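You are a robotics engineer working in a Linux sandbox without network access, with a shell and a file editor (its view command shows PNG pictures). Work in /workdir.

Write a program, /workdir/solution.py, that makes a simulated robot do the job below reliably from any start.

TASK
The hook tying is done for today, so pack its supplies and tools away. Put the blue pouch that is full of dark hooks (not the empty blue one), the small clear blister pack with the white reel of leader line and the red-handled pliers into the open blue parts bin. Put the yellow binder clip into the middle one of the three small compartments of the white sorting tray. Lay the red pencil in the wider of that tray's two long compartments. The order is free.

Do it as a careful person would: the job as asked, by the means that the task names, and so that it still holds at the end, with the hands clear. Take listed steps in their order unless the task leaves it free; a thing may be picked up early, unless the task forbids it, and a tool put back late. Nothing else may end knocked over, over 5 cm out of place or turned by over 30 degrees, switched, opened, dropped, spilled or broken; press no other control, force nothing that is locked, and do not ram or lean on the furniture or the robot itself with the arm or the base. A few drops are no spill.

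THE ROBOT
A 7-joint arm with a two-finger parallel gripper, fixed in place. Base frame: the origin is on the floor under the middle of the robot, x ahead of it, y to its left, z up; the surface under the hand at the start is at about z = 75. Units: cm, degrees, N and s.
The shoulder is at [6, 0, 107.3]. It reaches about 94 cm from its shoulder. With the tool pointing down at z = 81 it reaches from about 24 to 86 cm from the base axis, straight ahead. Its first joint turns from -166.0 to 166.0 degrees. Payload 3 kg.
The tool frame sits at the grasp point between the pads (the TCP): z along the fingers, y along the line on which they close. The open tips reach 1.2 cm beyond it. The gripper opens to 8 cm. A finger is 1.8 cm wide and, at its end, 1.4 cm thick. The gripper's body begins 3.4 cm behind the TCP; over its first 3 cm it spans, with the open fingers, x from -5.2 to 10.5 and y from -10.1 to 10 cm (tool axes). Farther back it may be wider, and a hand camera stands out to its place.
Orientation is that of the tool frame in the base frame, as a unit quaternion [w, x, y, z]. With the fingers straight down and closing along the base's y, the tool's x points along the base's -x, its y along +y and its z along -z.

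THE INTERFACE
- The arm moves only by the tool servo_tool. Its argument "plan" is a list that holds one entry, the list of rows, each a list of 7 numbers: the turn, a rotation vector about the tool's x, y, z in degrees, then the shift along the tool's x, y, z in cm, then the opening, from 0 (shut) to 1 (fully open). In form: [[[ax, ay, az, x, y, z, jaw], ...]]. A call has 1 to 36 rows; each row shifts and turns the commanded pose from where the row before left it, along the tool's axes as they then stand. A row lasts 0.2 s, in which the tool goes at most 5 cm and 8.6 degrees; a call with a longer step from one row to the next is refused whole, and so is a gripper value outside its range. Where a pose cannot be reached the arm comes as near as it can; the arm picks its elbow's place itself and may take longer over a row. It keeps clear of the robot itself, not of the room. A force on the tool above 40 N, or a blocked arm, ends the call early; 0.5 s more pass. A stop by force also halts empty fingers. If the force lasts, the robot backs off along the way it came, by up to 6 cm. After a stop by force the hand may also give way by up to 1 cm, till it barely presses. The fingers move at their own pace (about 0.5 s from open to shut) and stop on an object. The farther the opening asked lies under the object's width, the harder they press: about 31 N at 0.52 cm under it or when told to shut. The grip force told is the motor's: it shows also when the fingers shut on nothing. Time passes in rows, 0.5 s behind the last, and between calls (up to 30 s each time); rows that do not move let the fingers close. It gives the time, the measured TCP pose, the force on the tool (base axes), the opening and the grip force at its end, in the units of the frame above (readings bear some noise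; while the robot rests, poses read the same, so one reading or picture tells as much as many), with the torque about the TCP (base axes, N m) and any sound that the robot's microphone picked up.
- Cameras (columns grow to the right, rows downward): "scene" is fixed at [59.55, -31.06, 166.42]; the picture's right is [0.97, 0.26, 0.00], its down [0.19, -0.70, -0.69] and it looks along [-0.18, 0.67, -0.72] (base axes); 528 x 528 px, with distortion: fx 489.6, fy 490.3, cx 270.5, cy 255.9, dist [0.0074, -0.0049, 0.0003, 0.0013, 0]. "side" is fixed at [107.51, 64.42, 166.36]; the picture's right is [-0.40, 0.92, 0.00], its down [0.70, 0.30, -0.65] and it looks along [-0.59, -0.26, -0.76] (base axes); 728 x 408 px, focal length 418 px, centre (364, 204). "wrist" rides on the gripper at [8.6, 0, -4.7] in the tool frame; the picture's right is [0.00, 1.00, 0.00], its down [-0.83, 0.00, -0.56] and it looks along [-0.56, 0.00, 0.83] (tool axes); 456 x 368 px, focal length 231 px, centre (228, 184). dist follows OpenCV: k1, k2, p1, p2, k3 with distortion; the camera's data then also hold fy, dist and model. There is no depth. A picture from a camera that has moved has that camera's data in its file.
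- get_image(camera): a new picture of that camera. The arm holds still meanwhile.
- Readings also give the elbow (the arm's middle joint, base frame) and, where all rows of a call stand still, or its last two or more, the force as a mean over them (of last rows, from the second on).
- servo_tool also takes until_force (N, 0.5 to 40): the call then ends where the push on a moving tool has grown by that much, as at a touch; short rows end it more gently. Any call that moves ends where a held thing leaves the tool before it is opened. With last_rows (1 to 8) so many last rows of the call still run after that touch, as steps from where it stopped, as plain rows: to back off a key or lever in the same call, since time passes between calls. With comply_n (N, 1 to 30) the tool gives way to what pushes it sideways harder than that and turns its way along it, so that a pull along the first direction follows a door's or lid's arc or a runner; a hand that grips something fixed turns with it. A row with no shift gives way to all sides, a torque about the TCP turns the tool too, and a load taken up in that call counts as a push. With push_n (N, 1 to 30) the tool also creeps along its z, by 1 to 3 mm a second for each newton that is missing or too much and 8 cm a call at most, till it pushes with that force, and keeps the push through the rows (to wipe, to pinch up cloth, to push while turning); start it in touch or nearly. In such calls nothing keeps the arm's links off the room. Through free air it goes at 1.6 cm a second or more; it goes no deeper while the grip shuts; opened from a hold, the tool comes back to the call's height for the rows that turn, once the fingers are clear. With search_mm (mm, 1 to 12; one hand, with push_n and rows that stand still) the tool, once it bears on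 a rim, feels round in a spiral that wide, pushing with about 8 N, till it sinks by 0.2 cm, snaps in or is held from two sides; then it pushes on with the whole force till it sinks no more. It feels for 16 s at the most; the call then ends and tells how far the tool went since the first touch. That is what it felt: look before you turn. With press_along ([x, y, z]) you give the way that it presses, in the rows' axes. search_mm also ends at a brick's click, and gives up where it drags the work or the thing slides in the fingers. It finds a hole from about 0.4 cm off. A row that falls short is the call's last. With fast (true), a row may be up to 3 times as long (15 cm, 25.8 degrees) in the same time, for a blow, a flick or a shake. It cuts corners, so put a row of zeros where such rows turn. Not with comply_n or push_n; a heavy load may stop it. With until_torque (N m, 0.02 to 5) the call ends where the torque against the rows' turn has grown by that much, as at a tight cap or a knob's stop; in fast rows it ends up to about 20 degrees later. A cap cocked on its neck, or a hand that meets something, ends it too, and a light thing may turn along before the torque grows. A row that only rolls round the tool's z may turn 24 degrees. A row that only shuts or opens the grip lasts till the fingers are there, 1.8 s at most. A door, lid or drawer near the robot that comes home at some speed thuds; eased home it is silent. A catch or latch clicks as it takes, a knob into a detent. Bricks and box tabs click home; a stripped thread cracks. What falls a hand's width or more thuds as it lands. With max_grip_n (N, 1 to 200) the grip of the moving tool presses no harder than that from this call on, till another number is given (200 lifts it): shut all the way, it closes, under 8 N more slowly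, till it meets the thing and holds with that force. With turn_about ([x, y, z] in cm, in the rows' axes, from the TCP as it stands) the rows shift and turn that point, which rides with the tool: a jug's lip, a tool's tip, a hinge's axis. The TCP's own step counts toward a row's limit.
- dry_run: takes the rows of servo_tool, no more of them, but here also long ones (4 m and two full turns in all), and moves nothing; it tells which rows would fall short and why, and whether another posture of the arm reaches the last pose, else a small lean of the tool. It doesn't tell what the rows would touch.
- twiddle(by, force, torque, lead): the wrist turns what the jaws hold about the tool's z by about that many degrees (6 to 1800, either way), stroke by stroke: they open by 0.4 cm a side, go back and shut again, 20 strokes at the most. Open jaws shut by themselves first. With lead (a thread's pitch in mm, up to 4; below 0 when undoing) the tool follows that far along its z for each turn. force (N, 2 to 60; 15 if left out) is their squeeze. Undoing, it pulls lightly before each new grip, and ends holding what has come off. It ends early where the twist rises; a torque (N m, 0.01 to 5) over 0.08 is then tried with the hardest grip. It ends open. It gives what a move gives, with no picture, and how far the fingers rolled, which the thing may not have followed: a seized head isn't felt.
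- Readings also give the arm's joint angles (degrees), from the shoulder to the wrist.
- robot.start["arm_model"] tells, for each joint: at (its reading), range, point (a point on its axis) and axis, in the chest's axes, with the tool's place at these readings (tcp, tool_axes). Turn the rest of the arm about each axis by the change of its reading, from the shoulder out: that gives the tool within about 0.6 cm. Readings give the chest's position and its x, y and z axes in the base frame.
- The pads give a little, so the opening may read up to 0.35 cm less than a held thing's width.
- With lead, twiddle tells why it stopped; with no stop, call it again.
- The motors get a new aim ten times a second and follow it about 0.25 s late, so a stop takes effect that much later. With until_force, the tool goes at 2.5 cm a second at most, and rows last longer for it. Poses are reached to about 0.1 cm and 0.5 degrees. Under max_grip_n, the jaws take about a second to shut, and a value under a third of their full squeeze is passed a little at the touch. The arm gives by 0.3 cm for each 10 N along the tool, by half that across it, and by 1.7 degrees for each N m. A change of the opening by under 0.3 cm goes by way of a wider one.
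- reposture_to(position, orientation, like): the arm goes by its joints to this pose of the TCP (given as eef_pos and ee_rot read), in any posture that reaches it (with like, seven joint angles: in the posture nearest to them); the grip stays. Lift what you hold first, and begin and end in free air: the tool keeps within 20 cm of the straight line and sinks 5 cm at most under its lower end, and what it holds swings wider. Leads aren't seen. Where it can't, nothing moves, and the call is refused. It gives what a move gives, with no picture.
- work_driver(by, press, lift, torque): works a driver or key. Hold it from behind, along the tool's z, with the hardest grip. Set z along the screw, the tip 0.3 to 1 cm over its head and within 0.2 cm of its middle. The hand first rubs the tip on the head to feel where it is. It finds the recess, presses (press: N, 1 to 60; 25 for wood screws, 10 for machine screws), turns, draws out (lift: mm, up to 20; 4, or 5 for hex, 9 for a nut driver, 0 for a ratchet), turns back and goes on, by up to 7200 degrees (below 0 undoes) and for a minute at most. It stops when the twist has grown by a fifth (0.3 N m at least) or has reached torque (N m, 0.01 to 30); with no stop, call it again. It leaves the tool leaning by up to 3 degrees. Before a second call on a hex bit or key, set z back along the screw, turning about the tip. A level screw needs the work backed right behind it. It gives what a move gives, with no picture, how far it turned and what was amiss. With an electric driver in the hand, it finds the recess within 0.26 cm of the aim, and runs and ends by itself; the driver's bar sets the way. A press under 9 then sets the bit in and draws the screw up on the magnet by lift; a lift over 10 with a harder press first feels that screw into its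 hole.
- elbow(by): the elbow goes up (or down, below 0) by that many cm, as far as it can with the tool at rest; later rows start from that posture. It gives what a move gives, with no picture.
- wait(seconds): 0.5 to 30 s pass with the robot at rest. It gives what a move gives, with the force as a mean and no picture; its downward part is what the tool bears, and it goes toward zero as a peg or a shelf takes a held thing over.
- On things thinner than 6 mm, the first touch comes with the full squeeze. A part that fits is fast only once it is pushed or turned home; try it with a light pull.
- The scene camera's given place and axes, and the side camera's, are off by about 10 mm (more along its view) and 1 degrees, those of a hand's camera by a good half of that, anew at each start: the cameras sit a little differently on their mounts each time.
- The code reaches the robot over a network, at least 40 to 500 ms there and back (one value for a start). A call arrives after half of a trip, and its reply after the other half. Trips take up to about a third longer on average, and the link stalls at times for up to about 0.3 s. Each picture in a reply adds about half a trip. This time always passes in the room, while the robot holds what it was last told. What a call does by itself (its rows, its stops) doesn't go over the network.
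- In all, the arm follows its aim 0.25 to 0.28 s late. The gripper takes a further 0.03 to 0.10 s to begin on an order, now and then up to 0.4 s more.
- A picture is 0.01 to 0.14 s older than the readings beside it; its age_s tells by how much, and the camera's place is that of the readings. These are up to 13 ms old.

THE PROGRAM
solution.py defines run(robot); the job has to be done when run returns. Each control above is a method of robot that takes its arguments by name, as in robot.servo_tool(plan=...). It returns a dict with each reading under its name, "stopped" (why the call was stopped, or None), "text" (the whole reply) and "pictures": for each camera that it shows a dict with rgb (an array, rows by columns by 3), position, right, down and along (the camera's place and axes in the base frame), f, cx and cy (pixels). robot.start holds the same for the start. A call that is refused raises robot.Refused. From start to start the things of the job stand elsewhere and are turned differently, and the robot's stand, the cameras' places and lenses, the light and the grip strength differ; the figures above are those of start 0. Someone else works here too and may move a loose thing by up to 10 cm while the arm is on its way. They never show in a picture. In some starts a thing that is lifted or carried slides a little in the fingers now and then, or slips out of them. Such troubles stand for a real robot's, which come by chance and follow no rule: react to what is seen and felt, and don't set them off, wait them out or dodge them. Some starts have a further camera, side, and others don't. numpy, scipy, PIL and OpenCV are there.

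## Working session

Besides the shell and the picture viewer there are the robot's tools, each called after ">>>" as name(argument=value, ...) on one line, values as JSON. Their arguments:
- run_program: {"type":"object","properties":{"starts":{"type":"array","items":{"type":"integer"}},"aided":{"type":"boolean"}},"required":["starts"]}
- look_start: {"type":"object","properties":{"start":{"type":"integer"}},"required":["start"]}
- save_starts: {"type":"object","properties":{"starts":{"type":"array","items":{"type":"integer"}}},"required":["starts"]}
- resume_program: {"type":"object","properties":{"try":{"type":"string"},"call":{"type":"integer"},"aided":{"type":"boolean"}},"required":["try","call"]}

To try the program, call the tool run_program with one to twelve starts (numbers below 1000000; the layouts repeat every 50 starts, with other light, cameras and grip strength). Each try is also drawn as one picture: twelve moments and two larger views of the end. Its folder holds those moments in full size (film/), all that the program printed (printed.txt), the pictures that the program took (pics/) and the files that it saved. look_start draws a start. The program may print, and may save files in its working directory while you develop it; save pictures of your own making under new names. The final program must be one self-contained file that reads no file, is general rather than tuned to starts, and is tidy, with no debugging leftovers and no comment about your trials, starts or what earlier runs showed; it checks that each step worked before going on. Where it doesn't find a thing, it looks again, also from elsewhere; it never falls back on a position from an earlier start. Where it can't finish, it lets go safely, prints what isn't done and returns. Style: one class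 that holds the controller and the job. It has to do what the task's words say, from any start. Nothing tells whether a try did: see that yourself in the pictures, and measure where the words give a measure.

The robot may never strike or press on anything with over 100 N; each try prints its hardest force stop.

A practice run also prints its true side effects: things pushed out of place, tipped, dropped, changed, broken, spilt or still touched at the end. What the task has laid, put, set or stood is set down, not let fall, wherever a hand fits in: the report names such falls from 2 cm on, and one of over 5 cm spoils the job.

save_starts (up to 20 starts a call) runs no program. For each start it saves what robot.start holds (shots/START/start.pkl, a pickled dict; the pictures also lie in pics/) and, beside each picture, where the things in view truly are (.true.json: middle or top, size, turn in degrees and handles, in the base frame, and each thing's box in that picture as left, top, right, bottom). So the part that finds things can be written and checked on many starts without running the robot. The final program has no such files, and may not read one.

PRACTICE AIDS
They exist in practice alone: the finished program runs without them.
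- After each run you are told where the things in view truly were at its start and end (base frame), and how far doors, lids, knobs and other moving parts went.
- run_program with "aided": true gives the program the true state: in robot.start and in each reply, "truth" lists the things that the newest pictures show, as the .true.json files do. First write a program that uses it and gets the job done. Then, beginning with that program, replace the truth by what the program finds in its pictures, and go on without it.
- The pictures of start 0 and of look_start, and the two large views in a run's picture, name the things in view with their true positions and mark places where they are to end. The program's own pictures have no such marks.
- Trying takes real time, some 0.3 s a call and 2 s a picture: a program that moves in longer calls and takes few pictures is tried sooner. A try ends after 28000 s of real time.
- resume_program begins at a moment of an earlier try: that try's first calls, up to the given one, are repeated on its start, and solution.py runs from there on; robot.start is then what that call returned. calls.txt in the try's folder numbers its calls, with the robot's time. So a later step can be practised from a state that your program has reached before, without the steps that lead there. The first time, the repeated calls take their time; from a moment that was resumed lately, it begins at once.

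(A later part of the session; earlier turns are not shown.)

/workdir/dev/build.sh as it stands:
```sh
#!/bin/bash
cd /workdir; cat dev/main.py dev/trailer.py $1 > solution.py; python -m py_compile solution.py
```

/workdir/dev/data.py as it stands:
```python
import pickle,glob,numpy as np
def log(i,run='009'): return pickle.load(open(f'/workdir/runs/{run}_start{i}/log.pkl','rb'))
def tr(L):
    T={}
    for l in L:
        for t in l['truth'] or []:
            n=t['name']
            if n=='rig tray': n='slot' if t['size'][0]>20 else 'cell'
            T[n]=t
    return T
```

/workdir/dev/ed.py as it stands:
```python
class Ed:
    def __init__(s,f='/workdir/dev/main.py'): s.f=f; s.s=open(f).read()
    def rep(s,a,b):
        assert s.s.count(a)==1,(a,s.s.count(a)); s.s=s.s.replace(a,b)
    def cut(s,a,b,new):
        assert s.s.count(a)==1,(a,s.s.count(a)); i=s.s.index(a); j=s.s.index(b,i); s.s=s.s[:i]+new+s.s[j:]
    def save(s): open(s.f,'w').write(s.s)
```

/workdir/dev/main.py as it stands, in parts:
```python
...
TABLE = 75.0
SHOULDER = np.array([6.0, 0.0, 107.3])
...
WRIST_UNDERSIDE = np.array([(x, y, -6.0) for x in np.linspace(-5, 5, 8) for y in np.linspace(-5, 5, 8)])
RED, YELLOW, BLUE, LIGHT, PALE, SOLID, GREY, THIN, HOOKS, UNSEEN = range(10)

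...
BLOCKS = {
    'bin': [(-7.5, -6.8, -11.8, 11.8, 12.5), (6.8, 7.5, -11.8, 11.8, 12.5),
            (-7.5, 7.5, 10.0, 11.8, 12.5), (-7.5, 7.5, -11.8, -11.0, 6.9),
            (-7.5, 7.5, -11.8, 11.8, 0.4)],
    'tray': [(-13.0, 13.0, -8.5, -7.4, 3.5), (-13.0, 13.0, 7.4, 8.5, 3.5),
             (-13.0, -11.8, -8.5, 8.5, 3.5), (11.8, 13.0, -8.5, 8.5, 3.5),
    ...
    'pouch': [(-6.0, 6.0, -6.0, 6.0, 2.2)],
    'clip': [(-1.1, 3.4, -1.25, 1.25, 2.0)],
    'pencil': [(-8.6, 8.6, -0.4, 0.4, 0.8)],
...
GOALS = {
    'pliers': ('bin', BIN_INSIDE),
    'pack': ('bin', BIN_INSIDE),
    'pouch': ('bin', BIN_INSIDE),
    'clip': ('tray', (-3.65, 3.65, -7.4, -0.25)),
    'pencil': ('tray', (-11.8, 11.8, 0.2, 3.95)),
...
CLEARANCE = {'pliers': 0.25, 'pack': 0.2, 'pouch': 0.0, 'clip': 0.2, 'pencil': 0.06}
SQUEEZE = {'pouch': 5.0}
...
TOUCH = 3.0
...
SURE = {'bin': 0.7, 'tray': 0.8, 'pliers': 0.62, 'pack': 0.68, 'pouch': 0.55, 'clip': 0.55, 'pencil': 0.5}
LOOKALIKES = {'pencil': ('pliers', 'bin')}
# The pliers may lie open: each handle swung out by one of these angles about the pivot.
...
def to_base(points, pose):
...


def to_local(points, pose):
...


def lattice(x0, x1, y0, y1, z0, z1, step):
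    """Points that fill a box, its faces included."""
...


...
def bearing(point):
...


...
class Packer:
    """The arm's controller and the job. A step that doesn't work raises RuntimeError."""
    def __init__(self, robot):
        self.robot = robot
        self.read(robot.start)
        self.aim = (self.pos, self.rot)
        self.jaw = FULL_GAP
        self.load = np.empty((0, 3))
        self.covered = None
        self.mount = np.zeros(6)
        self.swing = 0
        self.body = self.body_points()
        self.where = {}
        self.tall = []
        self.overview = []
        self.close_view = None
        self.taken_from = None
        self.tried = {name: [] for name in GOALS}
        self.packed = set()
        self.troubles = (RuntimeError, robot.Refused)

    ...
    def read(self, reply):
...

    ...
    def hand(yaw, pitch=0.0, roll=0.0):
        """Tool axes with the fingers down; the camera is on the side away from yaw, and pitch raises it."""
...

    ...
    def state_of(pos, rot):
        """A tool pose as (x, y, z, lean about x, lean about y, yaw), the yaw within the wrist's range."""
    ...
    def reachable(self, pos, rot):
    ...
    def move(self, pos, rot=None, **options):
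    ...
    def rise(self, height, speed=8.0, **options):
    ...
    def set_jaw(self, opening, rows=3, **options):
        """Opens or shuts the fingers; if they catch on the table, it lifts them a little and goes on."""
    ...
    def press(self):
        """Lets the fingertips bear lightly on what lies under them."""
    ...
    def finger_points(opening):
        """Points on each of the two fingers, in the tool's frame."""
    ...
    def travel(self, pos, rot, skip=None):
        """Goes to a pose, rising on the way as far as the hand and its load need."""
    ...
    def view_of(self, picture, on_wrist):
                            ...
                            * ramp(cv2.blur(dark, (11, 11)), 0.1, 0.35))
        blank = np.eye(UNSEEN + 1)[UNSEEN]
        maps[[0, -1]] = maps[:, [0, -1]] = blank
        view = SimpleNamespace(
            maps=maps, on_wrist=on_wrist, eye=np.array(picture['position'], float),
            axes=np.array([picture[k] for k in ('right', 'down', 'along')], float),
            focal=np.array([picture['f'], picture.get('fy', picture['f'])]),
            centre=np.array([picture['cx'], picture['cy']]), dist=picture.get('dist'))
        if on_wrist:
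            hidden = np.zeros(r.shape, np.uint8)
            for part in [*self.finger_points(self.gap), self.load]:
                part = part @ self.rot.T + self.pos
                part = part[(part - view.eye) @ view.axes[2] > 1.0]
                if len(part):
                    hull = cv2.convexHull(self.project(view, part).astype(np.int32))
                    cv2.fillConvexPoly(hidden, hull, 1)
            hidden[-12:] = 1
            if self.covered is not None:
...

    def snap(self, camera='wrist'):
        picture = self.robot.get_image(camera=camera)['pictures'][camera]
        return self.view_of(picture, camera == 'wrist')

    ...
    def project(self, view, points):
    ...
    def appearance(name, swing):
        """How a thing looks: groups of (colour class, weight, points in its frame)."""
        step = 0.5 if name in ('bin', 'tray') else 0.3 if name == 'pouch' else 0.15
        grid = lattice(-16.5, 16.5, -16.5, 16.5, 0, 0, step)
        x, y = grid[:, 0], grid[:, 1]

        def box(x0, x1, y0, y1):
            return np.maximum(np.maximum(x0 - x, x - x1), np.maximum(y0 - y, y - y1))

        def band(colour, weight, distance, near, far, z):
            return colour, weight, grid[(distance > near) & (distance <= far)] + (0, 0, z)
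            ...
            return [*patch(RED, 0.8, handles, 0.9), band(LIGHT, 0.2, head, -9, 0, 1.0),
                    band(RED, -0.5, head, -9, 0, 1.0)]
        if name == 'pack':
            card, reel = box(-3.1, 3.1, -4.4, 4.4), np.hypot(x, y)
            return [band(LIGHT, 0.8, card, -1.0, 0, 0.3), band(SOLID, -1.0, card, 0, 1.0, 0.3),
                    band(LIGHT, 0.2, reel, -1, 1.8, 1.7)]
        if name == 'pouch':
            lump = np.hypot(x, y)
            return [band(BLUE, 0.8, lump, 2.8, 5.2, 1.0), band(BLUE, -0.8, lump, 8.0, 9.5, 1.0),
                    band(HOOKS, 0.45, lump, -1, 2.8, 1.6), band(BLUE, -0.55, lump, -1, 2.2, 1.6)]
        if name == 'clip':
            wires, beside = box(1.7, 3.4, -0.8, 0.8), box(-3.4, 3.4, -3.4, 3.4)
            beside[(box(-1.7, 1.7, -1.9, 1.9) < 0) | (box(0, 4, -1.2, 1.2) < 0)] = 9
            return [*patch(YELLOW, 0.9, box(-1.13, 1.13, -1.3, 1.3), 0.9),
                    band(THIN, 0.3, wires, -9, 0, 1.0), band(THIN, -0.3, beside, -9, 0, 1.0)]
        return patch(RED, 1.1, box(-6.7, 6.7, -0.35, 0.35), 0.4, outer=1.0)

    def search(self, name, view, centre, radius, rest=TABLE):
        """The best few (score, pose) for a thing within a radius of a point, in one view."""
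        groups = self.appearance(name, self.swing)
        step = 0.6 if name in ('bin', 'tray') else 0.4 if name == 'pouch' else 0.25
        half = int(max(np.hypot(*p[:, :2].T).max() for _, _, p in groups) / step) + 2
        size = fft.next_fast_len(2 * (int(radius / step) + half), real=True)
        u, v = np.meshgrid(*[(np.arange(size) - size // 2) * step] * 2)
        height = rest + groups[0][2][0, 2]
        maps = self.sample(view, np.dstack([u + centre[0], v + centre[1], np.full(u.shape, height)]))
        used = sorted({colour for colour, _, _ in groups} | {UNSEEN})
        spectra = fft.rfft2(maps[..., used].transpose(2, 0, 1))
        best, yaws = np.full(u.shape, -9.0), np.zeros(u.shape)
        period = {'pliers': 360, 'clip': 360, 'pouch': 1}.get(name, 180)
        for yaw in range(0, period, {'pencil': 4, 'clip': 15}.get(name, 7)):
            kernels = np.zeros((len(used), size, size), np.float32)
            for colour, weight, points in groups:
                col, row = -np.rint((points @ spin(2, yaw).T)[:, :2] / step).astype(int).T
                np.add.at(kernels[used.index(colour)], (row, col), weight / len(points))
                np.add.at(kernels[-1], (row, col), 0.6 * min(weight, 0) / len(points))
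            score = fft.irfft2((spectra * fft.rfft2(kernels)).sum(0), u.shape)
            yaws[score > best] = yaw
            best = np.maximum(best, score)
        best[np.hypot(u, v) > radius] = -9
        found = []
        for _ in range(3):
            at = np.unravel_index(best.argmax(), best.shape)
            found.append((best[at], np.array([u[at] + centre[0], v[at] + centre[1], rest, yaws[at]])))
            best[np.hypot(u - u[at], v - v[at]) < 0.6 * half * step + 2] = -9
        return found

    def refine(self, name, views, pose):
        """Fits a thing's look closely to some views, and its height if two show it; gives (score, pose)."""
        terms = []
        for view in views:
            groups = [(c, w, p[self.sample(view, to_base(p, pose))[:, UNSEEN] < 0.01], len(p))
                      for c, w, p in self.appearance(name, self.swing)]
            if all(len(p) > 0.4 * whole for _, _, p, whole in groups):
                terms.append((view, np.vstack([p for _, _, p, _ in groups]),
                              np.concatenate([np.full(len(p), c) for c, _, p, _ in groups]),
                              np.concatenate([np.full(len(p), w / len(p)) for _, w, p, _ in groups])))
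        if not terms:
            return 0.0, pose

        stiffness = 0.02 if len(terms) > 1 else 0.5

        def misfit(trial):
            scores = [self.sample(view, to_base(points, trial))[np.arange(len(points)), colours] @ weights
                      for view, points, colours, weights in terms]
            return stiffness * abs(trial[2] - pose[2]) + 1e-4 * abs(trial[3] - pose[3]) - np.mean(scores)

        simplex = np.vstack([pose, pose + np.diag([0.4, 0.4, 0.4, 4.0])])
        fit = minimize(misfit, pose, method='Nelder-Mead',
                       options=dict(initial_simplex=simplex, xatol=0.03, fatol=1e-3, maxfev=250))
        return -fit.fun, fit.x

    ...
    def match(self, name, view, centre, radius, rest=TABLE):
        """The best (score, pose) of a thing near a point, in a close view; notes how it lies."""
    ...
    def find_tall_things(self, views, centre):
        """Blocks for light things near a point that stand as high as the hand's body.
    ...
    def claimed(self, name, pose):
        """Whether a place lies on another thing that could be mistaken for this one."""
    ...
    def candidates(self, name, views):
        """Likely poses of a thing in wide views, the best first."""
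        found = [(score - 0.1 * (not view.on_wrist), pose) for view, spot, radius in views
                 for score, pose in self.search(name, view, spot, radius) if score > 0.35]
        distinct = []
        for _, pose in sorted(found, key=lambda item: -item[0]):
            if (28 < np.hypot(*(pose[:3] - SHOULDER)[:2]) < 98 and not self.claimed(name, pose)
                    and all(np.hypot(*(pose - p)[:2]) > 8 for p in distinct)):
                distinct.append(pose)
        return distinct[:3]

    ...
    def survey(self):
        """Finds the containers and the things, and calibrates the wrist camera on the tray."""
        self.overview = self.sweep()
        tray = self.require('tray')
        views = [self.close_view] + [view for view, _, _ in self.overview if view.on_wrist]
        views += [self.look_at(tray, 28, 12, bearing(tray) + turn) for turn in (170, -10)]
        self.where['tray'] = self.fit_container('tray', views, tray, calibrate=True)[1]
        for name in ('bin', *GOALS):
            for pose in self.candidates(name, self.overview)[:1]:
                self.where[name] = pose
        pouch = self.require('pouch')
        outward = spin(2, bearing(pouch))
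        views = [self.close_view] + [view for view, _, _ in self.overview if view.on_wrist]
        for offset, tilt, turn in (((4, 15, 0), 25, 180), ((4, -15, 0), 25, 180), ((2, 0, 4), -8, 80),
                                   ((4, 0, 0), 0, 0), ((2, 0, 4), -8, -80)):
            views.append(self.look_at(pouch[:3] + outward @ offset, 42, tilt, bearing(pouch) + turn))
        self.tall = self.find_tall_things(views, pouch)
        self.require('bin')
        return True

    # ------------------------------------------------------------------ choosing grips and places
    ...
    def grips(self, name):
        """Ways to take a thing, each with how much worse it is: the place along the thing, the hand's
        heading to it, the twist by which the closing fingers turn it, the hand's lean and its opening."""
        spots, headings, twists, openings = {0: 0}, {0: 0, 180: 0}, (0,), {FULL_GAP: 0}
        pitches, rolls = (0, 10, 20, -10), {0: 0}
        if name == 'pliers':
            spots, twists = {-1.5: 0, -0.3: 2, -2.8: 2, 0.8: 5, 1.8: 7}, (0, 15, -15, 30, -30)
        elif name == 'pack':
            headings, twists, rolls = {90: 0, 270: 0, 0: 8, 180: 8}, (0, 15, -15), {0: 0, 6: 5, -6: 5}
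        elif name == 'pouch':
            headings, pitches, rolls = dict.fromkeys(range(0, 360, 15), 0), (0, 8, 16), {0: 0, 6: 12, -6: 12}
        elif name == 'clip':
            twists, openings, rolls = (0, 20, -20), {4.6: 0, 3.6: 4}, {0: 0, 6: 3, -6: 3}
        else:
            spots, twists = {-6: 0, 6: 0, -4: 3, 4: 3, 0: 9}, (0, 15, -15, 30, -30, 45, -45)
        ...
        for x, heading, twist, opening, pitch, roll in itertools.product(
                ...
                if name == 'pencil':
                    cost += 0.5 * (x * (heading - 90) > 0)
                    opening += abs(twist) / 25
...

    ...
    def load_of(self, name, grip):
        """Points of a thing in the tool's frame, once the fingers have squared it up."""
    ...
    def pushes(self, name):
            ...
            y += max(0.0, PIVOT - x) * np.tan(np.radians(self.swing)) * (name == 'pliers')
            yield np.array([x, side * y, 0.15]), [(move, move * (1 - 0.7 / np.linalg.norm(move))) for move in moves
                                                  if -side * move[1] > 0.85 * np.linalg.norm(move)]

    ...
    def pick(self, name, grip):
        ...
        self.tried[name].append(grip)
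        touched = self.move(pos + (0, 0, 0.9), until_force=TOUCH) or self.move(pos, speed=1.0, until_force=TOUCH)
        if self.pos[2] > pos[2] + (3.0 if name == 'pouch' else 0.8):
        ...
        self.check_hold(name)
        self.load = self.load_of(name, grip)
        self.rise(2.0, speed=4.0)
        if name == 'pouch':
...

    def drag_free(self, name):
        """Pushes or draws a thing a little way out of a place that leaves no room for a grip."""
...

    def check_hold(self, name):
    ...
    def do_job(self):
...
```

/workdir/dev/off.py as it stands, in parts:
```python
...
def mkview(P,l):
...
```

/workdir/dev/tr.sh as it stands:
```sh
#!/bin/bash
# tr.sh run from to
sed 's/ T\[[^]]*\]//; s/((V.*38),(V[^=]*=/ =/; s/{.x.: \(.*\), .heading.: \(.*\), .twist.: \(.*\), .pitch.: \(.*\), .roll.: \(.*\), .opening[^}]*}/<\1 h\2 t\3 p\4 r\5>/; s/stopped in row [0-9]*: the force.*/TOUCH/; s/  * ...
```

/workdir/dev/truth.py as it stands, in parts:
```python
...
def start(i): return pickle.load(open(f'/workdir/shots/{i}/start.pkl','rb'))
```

```bash
cd /workdir/dev; export OMP_NUM_THREADS=1 OPENBLAS_NUM_THREADS=1; cp main.py main_v4.py; cat > e17.py <<'E'
from ed import Ed
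e=Ed()
e.rep("RED, YELLOW, BLUE, LIGHT, PALE, SOLID, GREY, THIN, HOOKS, UNSEEN = range(10)","RED, YELLOW, BLUE, FILM, LIGHT, PALE, SOLID, GREY, THIN, HOOKS, UNSEEN = range(11)")
e.rep("""    'clip': [(-1.1,""","""    'empty pouch': [(-6.0, 6.0, -6.0, 6.0, 0.2)],
    'clip': [(-1.1,""")
e.rep("LOOKALIKES = {'pencil': ('pliers', 'bin')}","LOOKALIKES = {'pencil': ('pliers', 'bin'), 'pouch': ('empty pouch',), 'empty pouch': ('pouch', 'bin')}")
e.rep("        self.swing = 0\n","        self.swing = 0\n        self.crumpled = False\n")
e.cut("        if on_wrist:\n            hidden = np.zeros","    def snap(",'''        maps[..., FILM] = maps[..., BLUE]
        if 'bin' in self.where:
            box = to_base(lattice(-7.5, 7.5, -11.8, 11.8, 0, 12.5, 1.5), self.where['bin'])
            maps[..., FILM] *= 1 - self.silhouette(view, [box])
        if on_wrist:
            parts = [*self.finger_points(self.gap), self.load]
            hidden = self.silhouette(view, [part @ self.rot.T + self.pos for part in parts])
            hidden[-12:] = 1
            if self.covered is not None:
                hidden[self.covered] = 1
            pad = 15 if self.mount.any() else 45
            maps[cv2.dilate(hidden, np.ones((pad, pad), np.uint8)) > 0] = blank
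        return view

    def silhouette(self, view, bodies):
        """A mask of the pixels that some convex bodies, given as points, cover in a view."""
        mask = np.zeros(view.maps.shape[:2], np.uint8)
        for points in bodies:
            points = points[(points - view.eye) @ view.axes[2] > 1.0]
            if len(points):
                cv2.fillConvexPoly(mask, cv2.convexHull(self.project(view, points).astype(np.int32)), 1)
        return mask

''')
e.rep("0.3 if name == 'pouch' else 0.15","0.3 if 'pouch' in name else 0.15")
e.rep("""            return [band(BLUE, 0.8, lump, 2.8, 5.2, 1.0), band(BLUE, -0.8, lump, 8.0, 9.5, 1.0),
                    band(HOOKS, 0.45, lump, -1, 2.8, 1.6), band(BLUE, -0.55, lump, -1, 2.2, 1.6)]
""","""            return [band(FILM, 0.8, lump, 2.8, 5.2, 1.0), band(FILM, -0.8, lump, 8.0, 9.5, 1.0),
                    band(HOOKS, 0.45, lump, -1, 2.8, 1.6), band(BLUE, -0.55, lump, -1, 2.2, 1.6)]
        if name == 'empty pouch':
            middle = np.hypot(x, y)
            return [band(FILM, 1.2, middle, -1, 4.6, 1.0), band(FILM, -1.0, middle, 5.5, 8.5, 1.0),
                    band(HOOKS, 0.7, middle, -1, 3.5, 1.4)]
""")
e.rep("""    def search(self, name, view, centre, radius, rest=TABLE):
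        \"\"\"The best few (score, pose) for a thing within a radius of a point, in one view.\"\"\"
        groups = self.appearance(name, self.swing)
        step = 0.6 if name in ('bin', 'tray') else 0.4 if name == 'pouch' else 0.25
""","""    def look_of(self, name):
        \"\"\"How a thing looks now. Once handled, the pouch may show its back, like the empty one.\"\"\"
        either_side = name == 'pouch' and self.crumpled and 'empty pouch' in self.where
        return self.appearance('empty pouch' if either_side else name, self.swing)

    def search(self, name, view, centre, radius, rest=TABLE):
        \"\"\"The best few (score, pose) for a thing within a radius of a point, in one view.\"\"\"
        groups = self.look_of(name)
        step = 0.6 if name in ('bin', 'tray') else 0.4 if 'pouch' in name else 0.25
""")
e.rep("period = {'pliers': 360, 'clip': 360, 'pouch': 1}.get(name, 180)","period = 360 if name in ('pliers', 'clip') else 1 if 'pouch' in name else 180")
e.rep("for c, w, p in self.appearance(name, self.swing)]","for c, w, p in self.look_of(name)]")
e.rep("""        self.tall = self.find_tall_things(views, pouch)
""","""        self.tall = self.find_tall_things(views, pouch)
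        for pose in self.candidates('empty pouch', [(view, pouch, 30) for view in views])[:1]:
            self.where['empty pouch'] = pose
""")
e.rep("(28 < np.hypot(*(pose[:3] - SHOULDER)[:2]) < 98 and","(28 < np.hypot(*(pose[:3] - SHOULDER)[:2]) < 105 and")
e.rep("cost += 0.5 * (x * (heading - 90) > 0)","cost += 0.5 * (x * (heading - 90) > 0) + abs(twist * pitch) / 80")
e.rep("yield np.array([x, side * y, 0.15]), [","yield np.array([x, side * y, 0.3 * BLOCKS[name][0][4]]), [")
e.cut("        touched = self.move(pos + (0, 0, 0.9), until_force=TOUCH) or","        self.load = self.load_of(name, grip)\n        self.rise(2.0",'''        self.close_on(name, pos)
        if name != 'pouch' and self.pos[2] > pos[2] + 0.3:
            self.set_jaw(self.gap + 1.0)
            self.close_on(name, pos)
''')
e.rep("""    def drag_free(self, name):""",'''    def close_on(self, name, pos):
        """Feels its way down the last stretch to a grip and shuts the fingers."""
        touched = self.move(pos + (0, 0, 0.9), until_force=TOUCH) or self.move(pos, speed=1.0, until_force=TOUCH)
        if self.pos[2] > pos[2] + (3.5 if name == 'pouch' else 0.8):
            raise RuntimeError(f'a finger landed on something beside the {name}')
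        if name == 'pouch':
            self.press()
            self.crumpled = True
        elif touched:
            self.rise(CLEARANCE[name])
        elif not -0.04 < self.pos[2] - pos[2] < 0.06:
            self.rise(pos[2] - self.pos[2], until_force=TOUCH)
        self.set_jaw(0.0, max_grip_n=SQUEEZE.get(name, 200))
        self.check_hold(name)

    def drag_free(self, name):''')
e.save()
E
python e17.py; cat > t20.py <<'E'
from off import *
import re,glob
d='../runs/026_start81'; L=pickle.load(open(d+'/log.pkl','rb'))
for k in [57,58,59,62,63,64,65,67,68,69,71,72,73]:
    P=Packer(); P.where={a:b.copy() for a,b in L[k]['where'].items()}; P.mount=L[k]['mount']; v=mkview(P,L[k]); g=P.where['pouch']
    a=P.match('pouch',v,g,14); r=P.refine('pouch',[v],g)
    P.crumpled=True; P.where['empty pouch']=np.array([69,73,75,0.]); b=P.match('pouch',v,g,14); r2=P.refine('pouch',[v],g)
    print(k,'%.2f'%a[0],a[1][:2],'%.2f'%r[0],r[1][:2],'|','%.2f'%b[0],b[1][:2],'%.2f'%r2[0],r2[1][:2])
for d in sorted(glob.glob('../runs/02[256]_*')):
    L=pickle.load(open(d+'/log.pkl','rb')); T=open(d+'/trace.txt').read()
    ids=[int(x) for x in re.findall(r'V(\d+)',re.findall(r'find_tall_things\((.*?)\)',T)[0])]
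    P=Packer(); views=[]
    for k in ids:
        P.where={a:b.copy() for a,b in L[k]['where'].items()}; P.mount=L[k]['mount']; views.append(mkview(P,L[k]))
    p=P.where['pouch']; c=P.candidates('empty pouch',[(v,p,30) for v in views])
    t=[t for l in L for t in l['truth'] or [] if t['name']=='empty pouch'][0]['centre']
    print(d[-11:],[(x[:2]-t[:2]).round(1).tolist() for x in c],'%.2f'%max(P.search('empty pouch',v,np.array(t),3)[0][0] for v in views),round(np.hypot(t[0]-6,t[1])))
E
python t20.py
```

```text
57 0.79 [54.76 62.98] 0.79 [54.75 62.99] | 0.70 [54.31 63.  ] 0.70 [54.53 62.69]
58 0.73 [54.83 62.96] 0.72 [54.68 62.97] | 0.62 [53.54 65.37] 0.61 [54.74 63.32]
59 0.61 [54.89 63.14] 0.00 [58.7  53.16] | 0.52 [54.93 63.45] 0.00 [58.7  53.16]
62 0.75 [62.44 44.71] 0.09 [59.08 52.41] | 0.84 [62.64 44.82] 0.83 [62.54 44.77]
63 0.80 [62.53 44.59] 0.14 [58.29 50.41] | 0.92 [62.72 44.82] 0.91 [62.78 44.88]
64 0.67 [62.21 44.69] 0.67 [62.42 44.67] | 0.85 [62.43 45.21] 0.85 [62.32 45.13]
65 0.44 [62.26 44.64] 0.45 [62.33 44.63] | 0.67 [62.32 44.98] 0.66 [62.29 45.02]
67 0.81 [62.41 44.79] 0.81 [62.42 44.71] | 0.91 [62.4  44.88] 0.90 [62.4  44.78]
68 0.66 [62.28 44.74] 0.66 [62.29 44.74] | 0.88 [62.59 45.  ] 0.88 [62.59 45.  ]
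69 0.45 [62.4  44.73] 0.48 [62.38 45.07] | 0.69 [62.37 45.1 ] 0.63 [62.43 45.15]
71 0.82 [62.36 44.77] 0.83 [62.34 44.74] | 0.90 [62.45 44.81] 0.88 [62.44 44.76]
72 0.69 [62.25 44.65] 0.69 [62.29 44.76] | 0.85 [62.5  44.96] 0.84 [62.28 45.07]
73 0.46 [62.33 44.52] 0.47 [62.34 45.07] | 0.68 [62.3  45.19] 0.64 [62.3  45.19]
022_start25 [[-0.1, 0.8], [13.9, -19.2]] 0.90 92
022_start26 [[0.2, 0.8], [6.2, -29.6], [14.2, -18.8]] 0.83 91
022_start27 [[-0.1, 0.8], [14.3, -19.2], [-30.9, 10.8]] 0.87 96
022_start28 [[0.1, 0.2], [-3.5, -23.8]] 0.84 95
022_start29 [[-0.2, 0.8], [14.6, -18.4]] 0.91 91
022_start30 [[0.0, 0.6], [-34.0, -22.2], [-3.6, -23.4]] 0.87 90
022_start31 [[-0.1, -0.3], [-5.3, -31.5], [-34.5, 10.5]] 0.85 97
022_start32 [[-0.2, 0.8], [-34.6, 10.0], [14.2, -18.8]] 0.82 91
022_start33 [[-0.1, 0.9], [14.7, -18.7]] 0.89 91
022_start34 [[-0.7, 0.8], [14.5, -18.8]] 0.87 87
025_start17 [[-0.6, 0.7], [-15.4, -24.9], [14.2, -19.3]] 0.88 97
025_start20 [[-0.6, 1.1], [13.4, -19.3]] 0.89 97
025_start30 [[-0.1, 0.3], [-34.1, -22.1], [-3.7, -23.3]] 0.86 90
025_start31 [[0.3, 0.9], [-5.3, -31.1], [-33.3, 11.3]] 0.85 97
025_start32 [[-0.3, 0.8], [-34.7, 10.0], [13.7, -18.8]] 0.82 91
025_start33 [[-0.5, 0.9], [14.7, -18.7]] 0.89 91
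026_start17 [[-0.6, 0.7], [-15.4, -24.9], [13.4, -18.9]] 0.86 97
026_start31 [[-0.5, 0.9], [-5.3, -31.5], [-33.3, 11.3]] 0.86 97
026_start67 [[-0.2, 0.8], [-30.2, 11.2], [14.2, -19.2]] 0.81 97
026_start70 [[-0.1, 0.7], [14.3, -19.7], [-34.5, 9.5]] 0.88 97
026_start78 [[0.1, 0.6], [-16.7, 31.4], [-3.5, -23.4]] 0.86 95
026_start81 [[-0.1, 0.9], [-5.7, -31.1], [-13.3, -39.9]] 0.89 97
```

```bash
cd /workdir/dev; export OMP_NUM_THREADS=1 OPENBLAS_NUM_THREADS=1; python - <<'E'
from ed import Ed
e=Ed()
e.rep("band(FILM, 1.2, middle, -1, 4.6, 1.0), band(FILM, -1.0, middle, 5.5, 8.5, 1.0),\n                    band(HOOKS, 0.7, middle, -1, 3.5, 1.4)","band(FILM, 1.35, middle, -1, 4.6, 1.0), band(FILM, -1.2, middle, 5.5, 8.5, 1.0),\n                    band(HOOKS, 0.35, middle, -1, 3.5, 1.4)")
e.save()
E
cat > t21.py <<'E'
from off import *
import re,glob
d='../runs/026_start81'; L=pickle.load(open(d+'/log.pkl','rb'))
for k in [57,58,59,62,63,64,65,67,68,69,71,72,73]:
    P=Packer(); P.where={a:b.copy() for a,b in L[k]['where'].items()}; P.mount=L[k]['mount']; v=mkview(P,L[k]); g=P.where['pouch']
    P.crumpled=True; P.where['empty pouch']=np.array([69,73,75,0.]); b=P.match('pouch',v,g,14)
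    print(k,'%.2f'%b[0],end='; ')
print()
for d in sorted(glob.glob('../runs/02[256]_*'))[::2]:
    L=pickle.load(open(d+'/log.pkl','rb')); worst=[]
    e=[t for l in L for t in l['truth'] or [] if t['name']=='empty pouch'][0]['centre']
    p=[t for l in L for t in l['truth'] or [] if t['name']=='hook pouch'][0]['centre']
    for k,l in enumerate(L):
        if l['cam']!='wrist' or 'bin' not in l['where'] or len(l['load']) or k>45: continue
        P=Packer(); P.where={a:b.copy() for a,b in l['where'].items()}; P.mount=l['mount']; v=mkview(P,l); P.crumpled=True; P.where['empty pouch']=np.r_[e[:2],75,0]
        c=v.eye+v.axes[2]*(75-v.eye[2])/v.axes[2][2]
        for s,q in P.search('pouch',v,c,20):
            if not P.claimed('pouch',q) and np.hypot(*(q[:2]-p[:2]))>8 and s>.25: worst.append((round(float(max(s,P.refine('pouch',[v],q)[0])),2),k,to_local(q[:3],P.where['bin'])[:2].round().tolist()))
    print(d[-11:],sorted(worst)[::-1][:4])
E
python t21.py
```

```text
57 0.59; 58 0.65; 59 0.50; 62 0.72; 63 0.78; 64 0.74; 65 0.64; 67 0.78; 68 0.79; 69 0.68; 71 0.76; 72 0.75; 73 0.67; 
022_start25 []
022_start27 [(0.28, 15, [12.0, -12.0]), (0.27, 15, [12.0, 12.0]), (0.26, 11, [39.0, -3.0])]
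022_start29 []
022_start31 [(0.29, 11, [31.0, 0.0]), (0.28, 42, [30.0, 4.0]), (0.27, 38, [30.0, 3.0])]
022_start33 [(0.52, 15, [14.0, 11.0]), (0.52, 15, [13.0, 3.0])]
025_start17 [(0.38, 12, [12.0, -13.0])]
025_start30 []
025_start32 [(0.26, 37, [-16.0, 35.0])]
026_start17 [(0.37, 12, [12.0, -13.0])]
026_start67 [(0.27, 44, [-17.0, -30.0]), (0.27, 34, [-0.0, -2.0]), (0.27, 11, [-18.0, -30.0]), (0.26, 40, [-17.0, -29.0])]
026_start78 [(1.03, 18, [-20.0, 2.0]), (0.92, 15, [-16.0, 3.0]), (0.91, 15, [-16.0, -13.0]), (0.81, 17, [-16.0, -10.0])]
```

```bash
cd /workdir; cat > dev/x8.py <<'E'
def MAIN(P):
    rng = np.random.default_rng(int(abs(P.robot.start['pictures']['scene']['position'][0]) * 1000))
    deliver = Packer.deliver; done = set()
    def drop(self, name, grip):
        if name in done: return deliver(self, name, grip)
        done.add(name); c = GOALS[name][0]; home = self.where[c]
        d = to_local(self.where[name][:3], home); half = np.array((7.5, 11.8) if c == 'bin' else (13, 8.5))
        k = int(np.argmax(np.abs(d[:2]) - half)); at = np.clip(d[:2], -half * .7, half * .7); at[k] = np.sign(d[k]) * (half[k] + rng.uniform(2.5, 5) + 2 * (name == 'pouch'))
        pos = to_base((*at, 22 if c == 'bin' else 10), home); now = self.state_of(*self.aim)[5]
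        yaws = [y for y in home[3] + rng.uniform(-15, 15) + np.array([0, 180]) + 90 * (k == 0)]
        pitch = 60 if name == 'pouch' else 0
        if name == 'pouch': yaws = [bearing(pos) + rng.uniform(-20, 20)]
        for y in yaws:
            if self.reachable(pos, self.hand(y, pitch)): break
        self.travel(pos, self.hand(y, pitch), skip=name); self.set_jaw(self.gap + 3)
        self.set_jaw(0.0); raise RuntimeError('let go of the ' + name)
    Packer.deliver = drop
    P.do_job()
E
dev/build.sh dev/x8.py
```

```text
(no output)
```

>>> run_program(starts=[3,8,23,26], aided=true)

```text
start 3: the program ran to its end; ended at 920 s after 450 calls; force stops 0; side effects: yellow clip was dropped, not set down; binder clip was let fall 9 cm into its place; picture: runs/027_start3/film.png
truly, at the start (base frame, cm): hook pouch middle [57.5, 53.2, 76.0]; blue bin top [59.5, 9.9, 75.4], turned -149.0 degrees; leader line pack middle [38.0, 48.0, 76.0], turned 132.0 degrees; binder clip middle [29.3, 39.6, 75.4], turned -80.0 degrees; rig tray top [10.7, 59.6, 75.4], turned -119.0 degrees; pliers middle [46.8, 32.4, 75.8], turned -36.0 degrees; pencil middle [75.7, 37.4, 75.4], turned -165.0 degrees; rig tray top [15.9, 56.8, 75.4], turned -119.0 degrees; sorting tray middle [14.0, 57.8, 76.7], turned -119.0 degrees
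truly, at the end (base frame, cm): hook pouch middle [60.7, 12.9, 78.8]; blue bin top [59.5, 9.8, 75.4], turned -149.0 degrees; leader line pack middle [57.1, 12.0, 77.8], turned -148.0 degrees; binder clip middle [21.2, 49.9, 75.4], turned 91.0 degrees; rig tray top [10.7, 59.6, 75.4], turned -119.0 degrees; pliers middle [58.7, 10.3, 76.2], turned -53.0 degrees; pencil middle [15.8, 57.2, 75.8], turned 61.0 degrees; rig tray top [15.9, 56.8, 75.4], turned -119.0 degrees; sorting tray middle [14.0, 57.8, 76.7], turned -119.0 degrees; clip jaw middle [21.2, 48.8, 75.9], turned to -0.0 degrees (shut 0.0, open 24.0)
truly, parts that move: clip jaw turns from 0 (shut) to 24 (open) degrees: -0 at the start, -0 to -0 on the way, -0 at the end
Trouble: let go of the pliers
Trouble: let go of the pack
Trouble: the pack did not stay in place
Trouble: the pack did not stay in place
Trouble: the pack did not stay in place
Trouble: let go of the pouch
Trouble: let go of the clip
Trouble: let go of the pencil
Trouble: a finger landed on something beside the pencil
Trouble: a finger landed on something beside the pencil
Trouble: a finger landed on something beside the pencil
Trouble: a finger landed on something beside the pencil
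Not put away: clip

start 8: the program ran to its end; ended at 725 s after 316 calls; force stops 0; side effects: pencil was let fall 2 cm into its place; picture: runs/027_start8/film.png
truly, at the start (base frame, cm): hook pouch middle [50.5, 53.2, 76.0]; blue bin top [56.6, 4.6, 75.4], turned -74.0 degrees; leader line pack middle [42.5, 37.8, 76.0], turned 134.0 degrees; binder clip middle [25.4, 54.6, 75.4], turned -82.0 degrees; rig tray top [2.3, 61.7, 75.4], turned -139.0 degrees; pliers middle [25.7, 32.3, 75.8], turned -134.0 degrees; pencil middle [68.9, 41.8, 75.4], turned -53.0 degrees; rig tray top [6.2, 57.2, 75.4], turned -139.0 degrees; clip jaw middle [25.3, 55.6, 75.9], turned to -0.0 degrees (shut 0.0, open 24.0)
truly, at the end (base frame, cm): hook pouch middle [53.3, 3.4, 80.5]; blue bin top [56.8, 4.5, 75.4], turned -74.0 degrees; leader line pack middle [54.4, 4.3, 77.8], turned -158.0 degrees; binder clip middle [2.1, 61.7, 75.8], turned 132.0 degrees; rig tray top [2.3, 61.7, 75.4], turned -139.0 degrees; pliers middle [56.3, 3.7, 76.2], turned 16.0 degrees; pencil middle [6.5, 57.3, 75.8], turned 42.0 degrees; rig tray top [6.2, 57.3, 75.4], turned -139.0 degrees; sorting tray middle [4.8, 58.9, 76.7], turned -139.0 degrees; clip jaw middle [2.8, 61.0, 76.3], turned to -0.0 degrees (shut 0.0, open 24.0)
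truly, parts that move: clip jaw turns from 0 (shut) to 24 (open) degrees: -0 at the start, -0 to -0 on the way, -0 at the end
Trouble: let go of the pliers
Trouble: let go of the pack
Trouble: let go of the pouch
Trouble: the arm fell short
Trouble: let go of the clip
Trouble: no proper hold on the pencil
Trouble: stopped in row 20: the held thing left the tool; the commanded pose is now the measured one
Everything is put away.

start 23: the program ran to its end; ended at 1134 s after 578 calls; force stops 0; side effects: rig tray tipped; rig tray on the floor; rig tray was pushed out of place; blue bin was pushed out of place; picture: runs/027_start23/film.png
truly, at the start (base frame, cm): hook pouch middle [78.3, 6.9, 76.0]; blue bin top [56.5, -33.6, 75.4], turned -35.0 degrees; leader line pack middle [42.2, 25.6, 76.0], turned 106.0 degrees; binder clip middle [42.7, -4.8, 75.4], turned -23.0 degrees; rig tray top [46.1, 47.8, 75.4], turned -107.0 degrees; pliers middle [54.7, -2.4, 75.8], turned -92.0 degrees; pencil middle [85.2, -14.4, 75.4], turned -86.0 degrees; rig tray top [51.7, 46.1, 75.4], turned -107.0 degrees; parts bin middle [56.5, -33.6, 81.2], turned -35.0 degrees; clip jaw middle [41.7, -4.4, 75.9], turned to -0.0 degrees (shut 0.0, open 24.0)
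truly, at the end (base frame, cm): hook pouch middle [38.2, -45.1, 78.6]; blue bin top [40.0, -43.7, 75.4], turned -54.0 degrees; leader line pack middle [40.4, -25.3, 76.0], turned -9.0 degrees; binder clip middle [49.8, 29.3, 75.4], turned -24.0 degrees; rig tray top [-15.1, 29.5, 5.3], turned -6.0 degrees; pliers middle [40.2, -44.5, 76.2], turned 36.0 degrees; pencil middle [53.4, 30.6, 75.4], turned -57.0 degrees; parts bin middle [40.0, -43.7, 81.2], turned -54.0 degrees
truly, parts that move: clip jaw turns from 0 (shut) to 24 (open) degrees: -0 at the start, -0 to -0 on the way, -0 at the end
Trouble: the pliers did not stay in place
Trouble: let go of the pliers
Trouble: the bin did not stay in place
Trouble: let go of the pack
Trouble: let go of the pouch
Trouble: let go of the clip
Trouble: let go of the pencil
Trouble: the tray did not stay in place
Trouble: could not find the tray
Trouble: could not find the tray
Trouble: no proper hold on the pencil
Trouble: could not find the tray
Not put away: pack, clip, pencil

start 26: the program ran to its end; ended at 744 s after 383 calls; force stops 0; side effects: none; picture: runs/027_start26/film.png
truly, at the start (base frame, cm): hook pouch middle [57.5, 53.2, 76.0]; blue bin top [69.2, 25.0, 75.4], turned -44.0 degrees; leader line pack middle [43.1, 36.1, 76.0], turned 45.0 degrees; binder clip middle [33.4, 35.1, 75.4], turned 125.0 degrees; rig tray top [12.1, 64.7, 75.4], turned 113.0 degrees; pliers middle [34.7, 23.2, 75.8], turned -62.0 degrees; pencil middle [60.9, 38.9, 75.5], turned -151.0 degrees; rig tray top [6.7, 62.4, 75.4], turned 113.0 degrees; clip jaw middle [33.9, 34.3, 75.9], turned to -0.0 degrees (shut 0.0, open 24.0)
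truly, at the end (base frame, cm): hook pouch middle [65.1, 22.9, 79.2]; blue bin top [69.3, 24.9, 75.4], turned -44.0 degrees; leader line pack middle [70.0, 24.3, 77.9], turned 46.0 degrees; binder clip middle [12.5, 65.1, 75.8], turned 112.0 degrees; rig tray top [12.4, 64.9, 75.4], turned 113.0 degrees; pliers middle [69.0, 25.7, 76.2], turned -131.0 degrees; pencil middle [6.7, 63.6, 75.8], turned -67.0 degrees; rig tray top [7.0, 62.6, 75.4], turned 113.0 degrees; parts bin middle [69.3, 24.9, 81.2], turned -44.0 degrees
truly, parts that move: clip jaw turns from 0 (shut) to 24 (open) degrees: -0 at the start, -0 to -0 on the way, -0 at the end
Trouble: let go of the pliers
Trouble: stopped in row 9: the held thing left the tool; the commanded pose is now the measured one
Trouble: let go of the pack
Trouble: the arm fell short
Trouble: stopped in row 9: the held thing left the tool; the commanded pose is now the measured one
Trouble: no proper hold on the pencil
Trouble: no proper hold on the pencil
Trouble: no proper hold on the pencil
Trouble: let go of the pencil
Not put away: pouch
```

```bash
cd /workdir; cat dev/slips.py | head -20; for d in runs/027_*; do echo "== $d"; W=140 dev/tr.sh ${d#runs/} | grep "> drag_free\|> pick(\|^ *! \|match(pouch\|> sweep" | sed 's/match(pouch,\(V[0-9]*\).*= (\([0-9.]*\).*/\1:\2/; s/RuntimeError//; s/> pick//' | cut -c1-45 | tr '\n' ';'; echo; done
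```

```text
import glob,re,sys
for d in sorted(g for p in sys.argv[1:] for g in glob.glob('/workdir/runs/'+p)):
    try: L=open(d+'/trace.txt').read().split('\n')
    except: continue
    out=[];cur=None
    for l in L:
        m=re.match(r"\s*> pick\((\w+),.*'heading': (-?\d+), 'twist': (-?\d+), 'pitch': (-?\d+), 'roll': (-?\d+)",l)
        if m: cur=[m.group(1)[:4]+('' if m.group(1)=='pouch' else ''.join(k+v for k,v in zip('tpr',m.groups()[2:]) if v!='0'))]; out.append(cur)
        if cur is not None and 'left the tool' in l and l.strip().startswith('#'):
            p=re.search(r'p\[(.*?)\]',l).group(1).split(', '); cur.append('*SLIP z%.0f*'%float(p[2]))
        if cur is not None and re.match(r'\s*! (pick|deliver)',l) and 'left the tool' not in l: cur.append('!'+l.split("'")[1][:28])
    print(d.split('/')[-1].replace('start',''),' | '.join(' '.join(c) for c in out))
== runs/027_start23
 > sweep(); V9:0.88;(pliers,<-1.5 h0 t0 p0 r0>);! pick ('the pliers did not stay in place');(pliers,<-1.5 h0 t0 p0 r0>);> drag_free(pliers);> drag_free(pliers);(pliers,<-2.8 h180 t0 p20 r0>);! deliver ('the bin did not stay in place'); > sweep();(pliers,<-1.5 h0 t0 p0 r0>);(pack,<0 h90 t0 p-10 r0>); > sweep(); V79:0.87;(pouch,<0 h0 t0 p0 r0>); V84:0.79; V85:0.82;(pouch,<0 h15 t0 p16 r0>);(clip,<0 h0 t0 p10 r0>);> drag_free(clip);> drag_free(clip);> drag_free(clip);> drag_free(clip);> drag_free(clip);(pencil,<6 h0 t0 p10 r0>);(pencil,<-6 h180 t45 p0 r0>);! deliver ('the tray did not stay in place'); > sweep(); > sweep();> drag_free(clip); > sweep();(pencil,<-6 h180 t0 p0 r0>);! pick ('no proper hold on the pencil'); > sweep();
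== runs/027_start26
 > sweep(); V9:0.84;(pliers,<-1.5 h180 t0 p10 r0>);> drag_free(pliers);> drag_free(pliers);> drag_free(pliers);(pliers,<-0.3 h180 t0 p0 r0>);! deliver ('stopped in row 9: the held thing ;(pliers,<-0.3 h180 t0 p0 r0>);(pack,<0 h90 t0 p0 r0>);(pack,<0 h270 t0 p0 r6>); V46:0.87;(pouch,<0 h210 t0 p8 r0>); V51:0.74;(pouch,<0 h195 t0 p16 r0>); V59:0.00; V60:0.00; > sweep();(clip,<0 h0 t0 p10 r0>);(clip,<0 h0 t0 p10 r0>);(pencil,<-6 h180 t0 p0 r0>);! pick ('no proper hold on the pencil');(pencil,<-4 h180 t0 p0 r0>);! pick ('no proper hold on the pencil');(pencil,<-6 h0 t0 p0 r0>);! pick ('no proper hold on the pencil');(pencil,<-4 h0 t0 p0 r0>);(pencil,<6 h0 t0 p0 r0>); V101:0.00; V102:0.00; > sweep();
== runs/027_start3
 > sweep(); V9:0.87;(pliers,<-1.5 h0 t0 p0 r0>);> drag_free(pliers);> drag_free(pliers);(pliers,<-0.3 h180 t-15 p0 r0>);(pack,<0 h90 t0 p0 r0>);(pack,<0 h0 t0 p10 r0>);! pick ('the pack did not stay in place');(pack,<0 h0 t0 p10 r0>);! pick ('the pack did not stay in place');(pack,<0 h0 t0 p10 r0>);! pick ('the pack did not stay in place');(pack,<0 h0 t0 p20 r0>); V52:0.86;(pouch,<0 h60 t0 p0 r0>); V57:0.81; V58:0.78;(pouch,<0 h300 t0 p0 r0>);(clip,<0 h180 t0 p0 r0>);> drag_free(clip);> drag_free(clip);> drag_free(clip);> drag_free(clip);> drag_free(clip);(pencil,<-6 h180 t0 p0 r0>);(pencil,<6 h0 t0 p0 r0>);! pick ('a finger landed on something beside ;(pencil,<4 h0 t0 p0 r0>);! pick ('a finger landed on something beside ;(pencil,<6 h180 t0 p0 r0>);! pick ('a finger landed on something beside ;(pencil,<4 h180 t0 p0 r0>);! pick ('a finger landed on something beside ;(pencil,<-4 h180 t0 p0 r0>);> drag_free(clip);> drag_free(clip);> drag_free(clip);> drag_free(clip);> drag_free(clip);> drag_free(clip);
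== runs/027_start8
 > sweep(); V9:0.83;(pliers,<-1.5 h0 t0 p-10 r0>);> drag_free(pliers);> drag_free(pliers);> drag_free(pliers);> drag_free(pliers);(pliers,<-1.5 h0 t0 p10 r0>);(pack,<0 h90 t0 p0 r0>);> drag_free(pack);(pack,<0 h90 t-15 p20 r-6>); V46:0.84;(pouch,<0 h30 t0 p0 r0>); V51:0.91; V52:0.80;> drag_free(pouch); V54:0.81;(pouch,<0 h285 t0 p0 r0>);(clip,<0 h180 t0 p0 r0>);(clip,<0 h0 t0 p0 r-6>);(pencil,<-6 h180 t0 p0 r0>);! pick ('no proper hold on the pencil');(pencil,<6 h0 t0 p0 r0>);(pencil,<-6 h180 t0 p0 r0>);
```

```bash
cd /workdir; W=150 dev/tr.sh 027_start23 | sed 's/ q\[[^]]*\]//' > /tmp/t23.txt; awk '/> drag_free\(pliers/{f=1} f&&n<60{print; n++}' /tmp/t23.txt | grep -v "find\|> choose_grip\|elbow\|choose_grip\|choose_place" | cut -c1-110; python dev/sv2.py 6 0.5 027_start23:19-36
```

```text
> drag_free(pliers)
 choose_drag(pliers) = ([ 55.5 -17.61 77. ],R,[4.85 1.23 0. ])
 #73 t135 p[55.52, -17.51, 86.01] g0.00 F[0.2, -0.6, 0.2] 
 #74 t137 p[55.62, -17.5, 80.17] g0.00 F[1.2, 0.4, 0.4] 
 #75 t140 p[55.59, -17.52, 76.92] g0.00 F[0.3, 0.5, 1.0] 
 #76 t144 p[58.61, -16.75, 76.92] g0.00 F[0.3, 0.3, -0.6] TOUCH
 #77 t146 p[58.6, -16.73, 78.86] g0.00 F[0.0, 0.7, 0.8] 
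> recover(pliers)
 #78 t147 p[58.6, -16.74, 78.85] g1.18 F[-0.2, -0.6, -0.7] 
 #79 t149 p[58.62, -16.73, 84.91] g1.18 F[0.3, 1.0, -0.2] 
 #80 t151 p[58.92, -29.84, 102.22] g8.00 F[-0.8, 0.4, -1.3] 
 match(bin,V27,[ 56.52 -33.54 75. 324.79],14) = (1.00,[ 57.16 -33.69 75. 322.11])
 #82 t154 p[66.79, -14.7, 92.17] g8.00 F[-0.6, 0.1, -0.1] 
 match(pliers,V28,[ 64.52 -18.56 75. 314.18],14) = (0.92,[ 64.64 -19.31 75. 300.12])
> drag_free(pliers)
 choose_drag(pliers) = ([ 57.82 -16.31 76.98],R,[5. 0.01 0. ])
 #84 t161 p[57.85, -16.33, 86.02] g0.00 F[0.9, -0.5, -0.6] 
 #86 t165 p[57.76, -16.31, 80.26] g0.00 F[1.0, -0.6, 0.0] 
 #87 t168 p[57.78, -16.25, 76.97] g0.00 F[0.4, -0.1, -0.3] 
 #88 t172 p[62.41, -16.04, 77.02] g0.00 F[0.3, -0.3, 0.1] TOUCH
 #89 t174 p[62.39, -16.1, 78.95] g0.00 F[0.0, -0.7, 0.1] 
> recover(pliers)
 #90 t176 p[62.39, -16.1, 78.95] g1.20 F[-0.4, -0.5, 0.7] 
 #91 t177 p[62.38, -16.04, 84.89] g1.20 F[0.4, -0.4, 1.1] 
 #92 t181 p[59.39, -37.58, 102.19] g8.02 F[-0.5, 1.0, -0.4] 
 match(bin,V29,[ 57.16 -33.69 75. 322.11],14) = (1.00,[ 57.12 -33.68 75. 321.91])
 #94 t184 p[69.42, -23.21, 92.13] g8.02 F[-0.2, -0.4, -0.5] 
 match(pliers,V30,[ 67.14 -19.31 75. 300.12],14) = (0.91,[ 67.45 -19.5 75. 281.25])
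> pick(pliers,<-2.8 h180 t0 p20 r0>)
 #96 t192 p[66.91, -16.39, 85.4] g8.02 F[0.1, -0.5, -0.2] 
 #98 t195 p[67.0, -16.54, 80.0] g8.02 F[-0.4, -0.6, 0.1] 
 #100 t197 p[67.0, -16.54, 77.53] g8.02 F[-0.3, 0.3, 0.7] 
 #101 t199 p[66.92, -16.47, 76.66] g8.02 F[-0.2, 0.3, -0.1] 
 #102 t200 p[66.93, -16.47, 76.68] g8.02 F[-0.4, 0.2, -0.2] 
 #103 t202 p[66.93, -16.5, 76.68] g5.34 F[-0.7, 2.3, 0.0] 
 #104 t203 p[66.96, -16.52, 78.66] g5.34 F[-0.3, 1.1, -2.2] 
> deliver(pliers,<-2.8 h180 t0 p20 r0>)
 #105 t207 p[58.72, -31.62, 93.41] g5.35 F[-0.3, -0.3, -2.3] 
! deliver RuntimeError('the bin did not stay in place')
> recover(pliers)
 #107 t208 p[58.73, -31.6, 93.39] g5.35 F[-0.8, 1.2, -1.7] 
 #108 t210 p[58.69, -31.65, 96.42] g5.35 F[0.5, -0.9, -1.1] 
 #109 t214 p[67.01, -16.53, 81.7] g5.35 F[-0.3, 0.6, -2.5] 
 #110 t217 p[66.91, -16.54, 76.93] g5.34 F[0.3, 0.8, -2.6] TOUCH
 #111 t219 p[66.92, -16.53, 76.94] g6.60 F[0.1, 0.3, 1.1] 
 #112 t221 p[66.85, -16.54, 82.96] g6.60 F[-0.6, 0.6, -0.9] 
```

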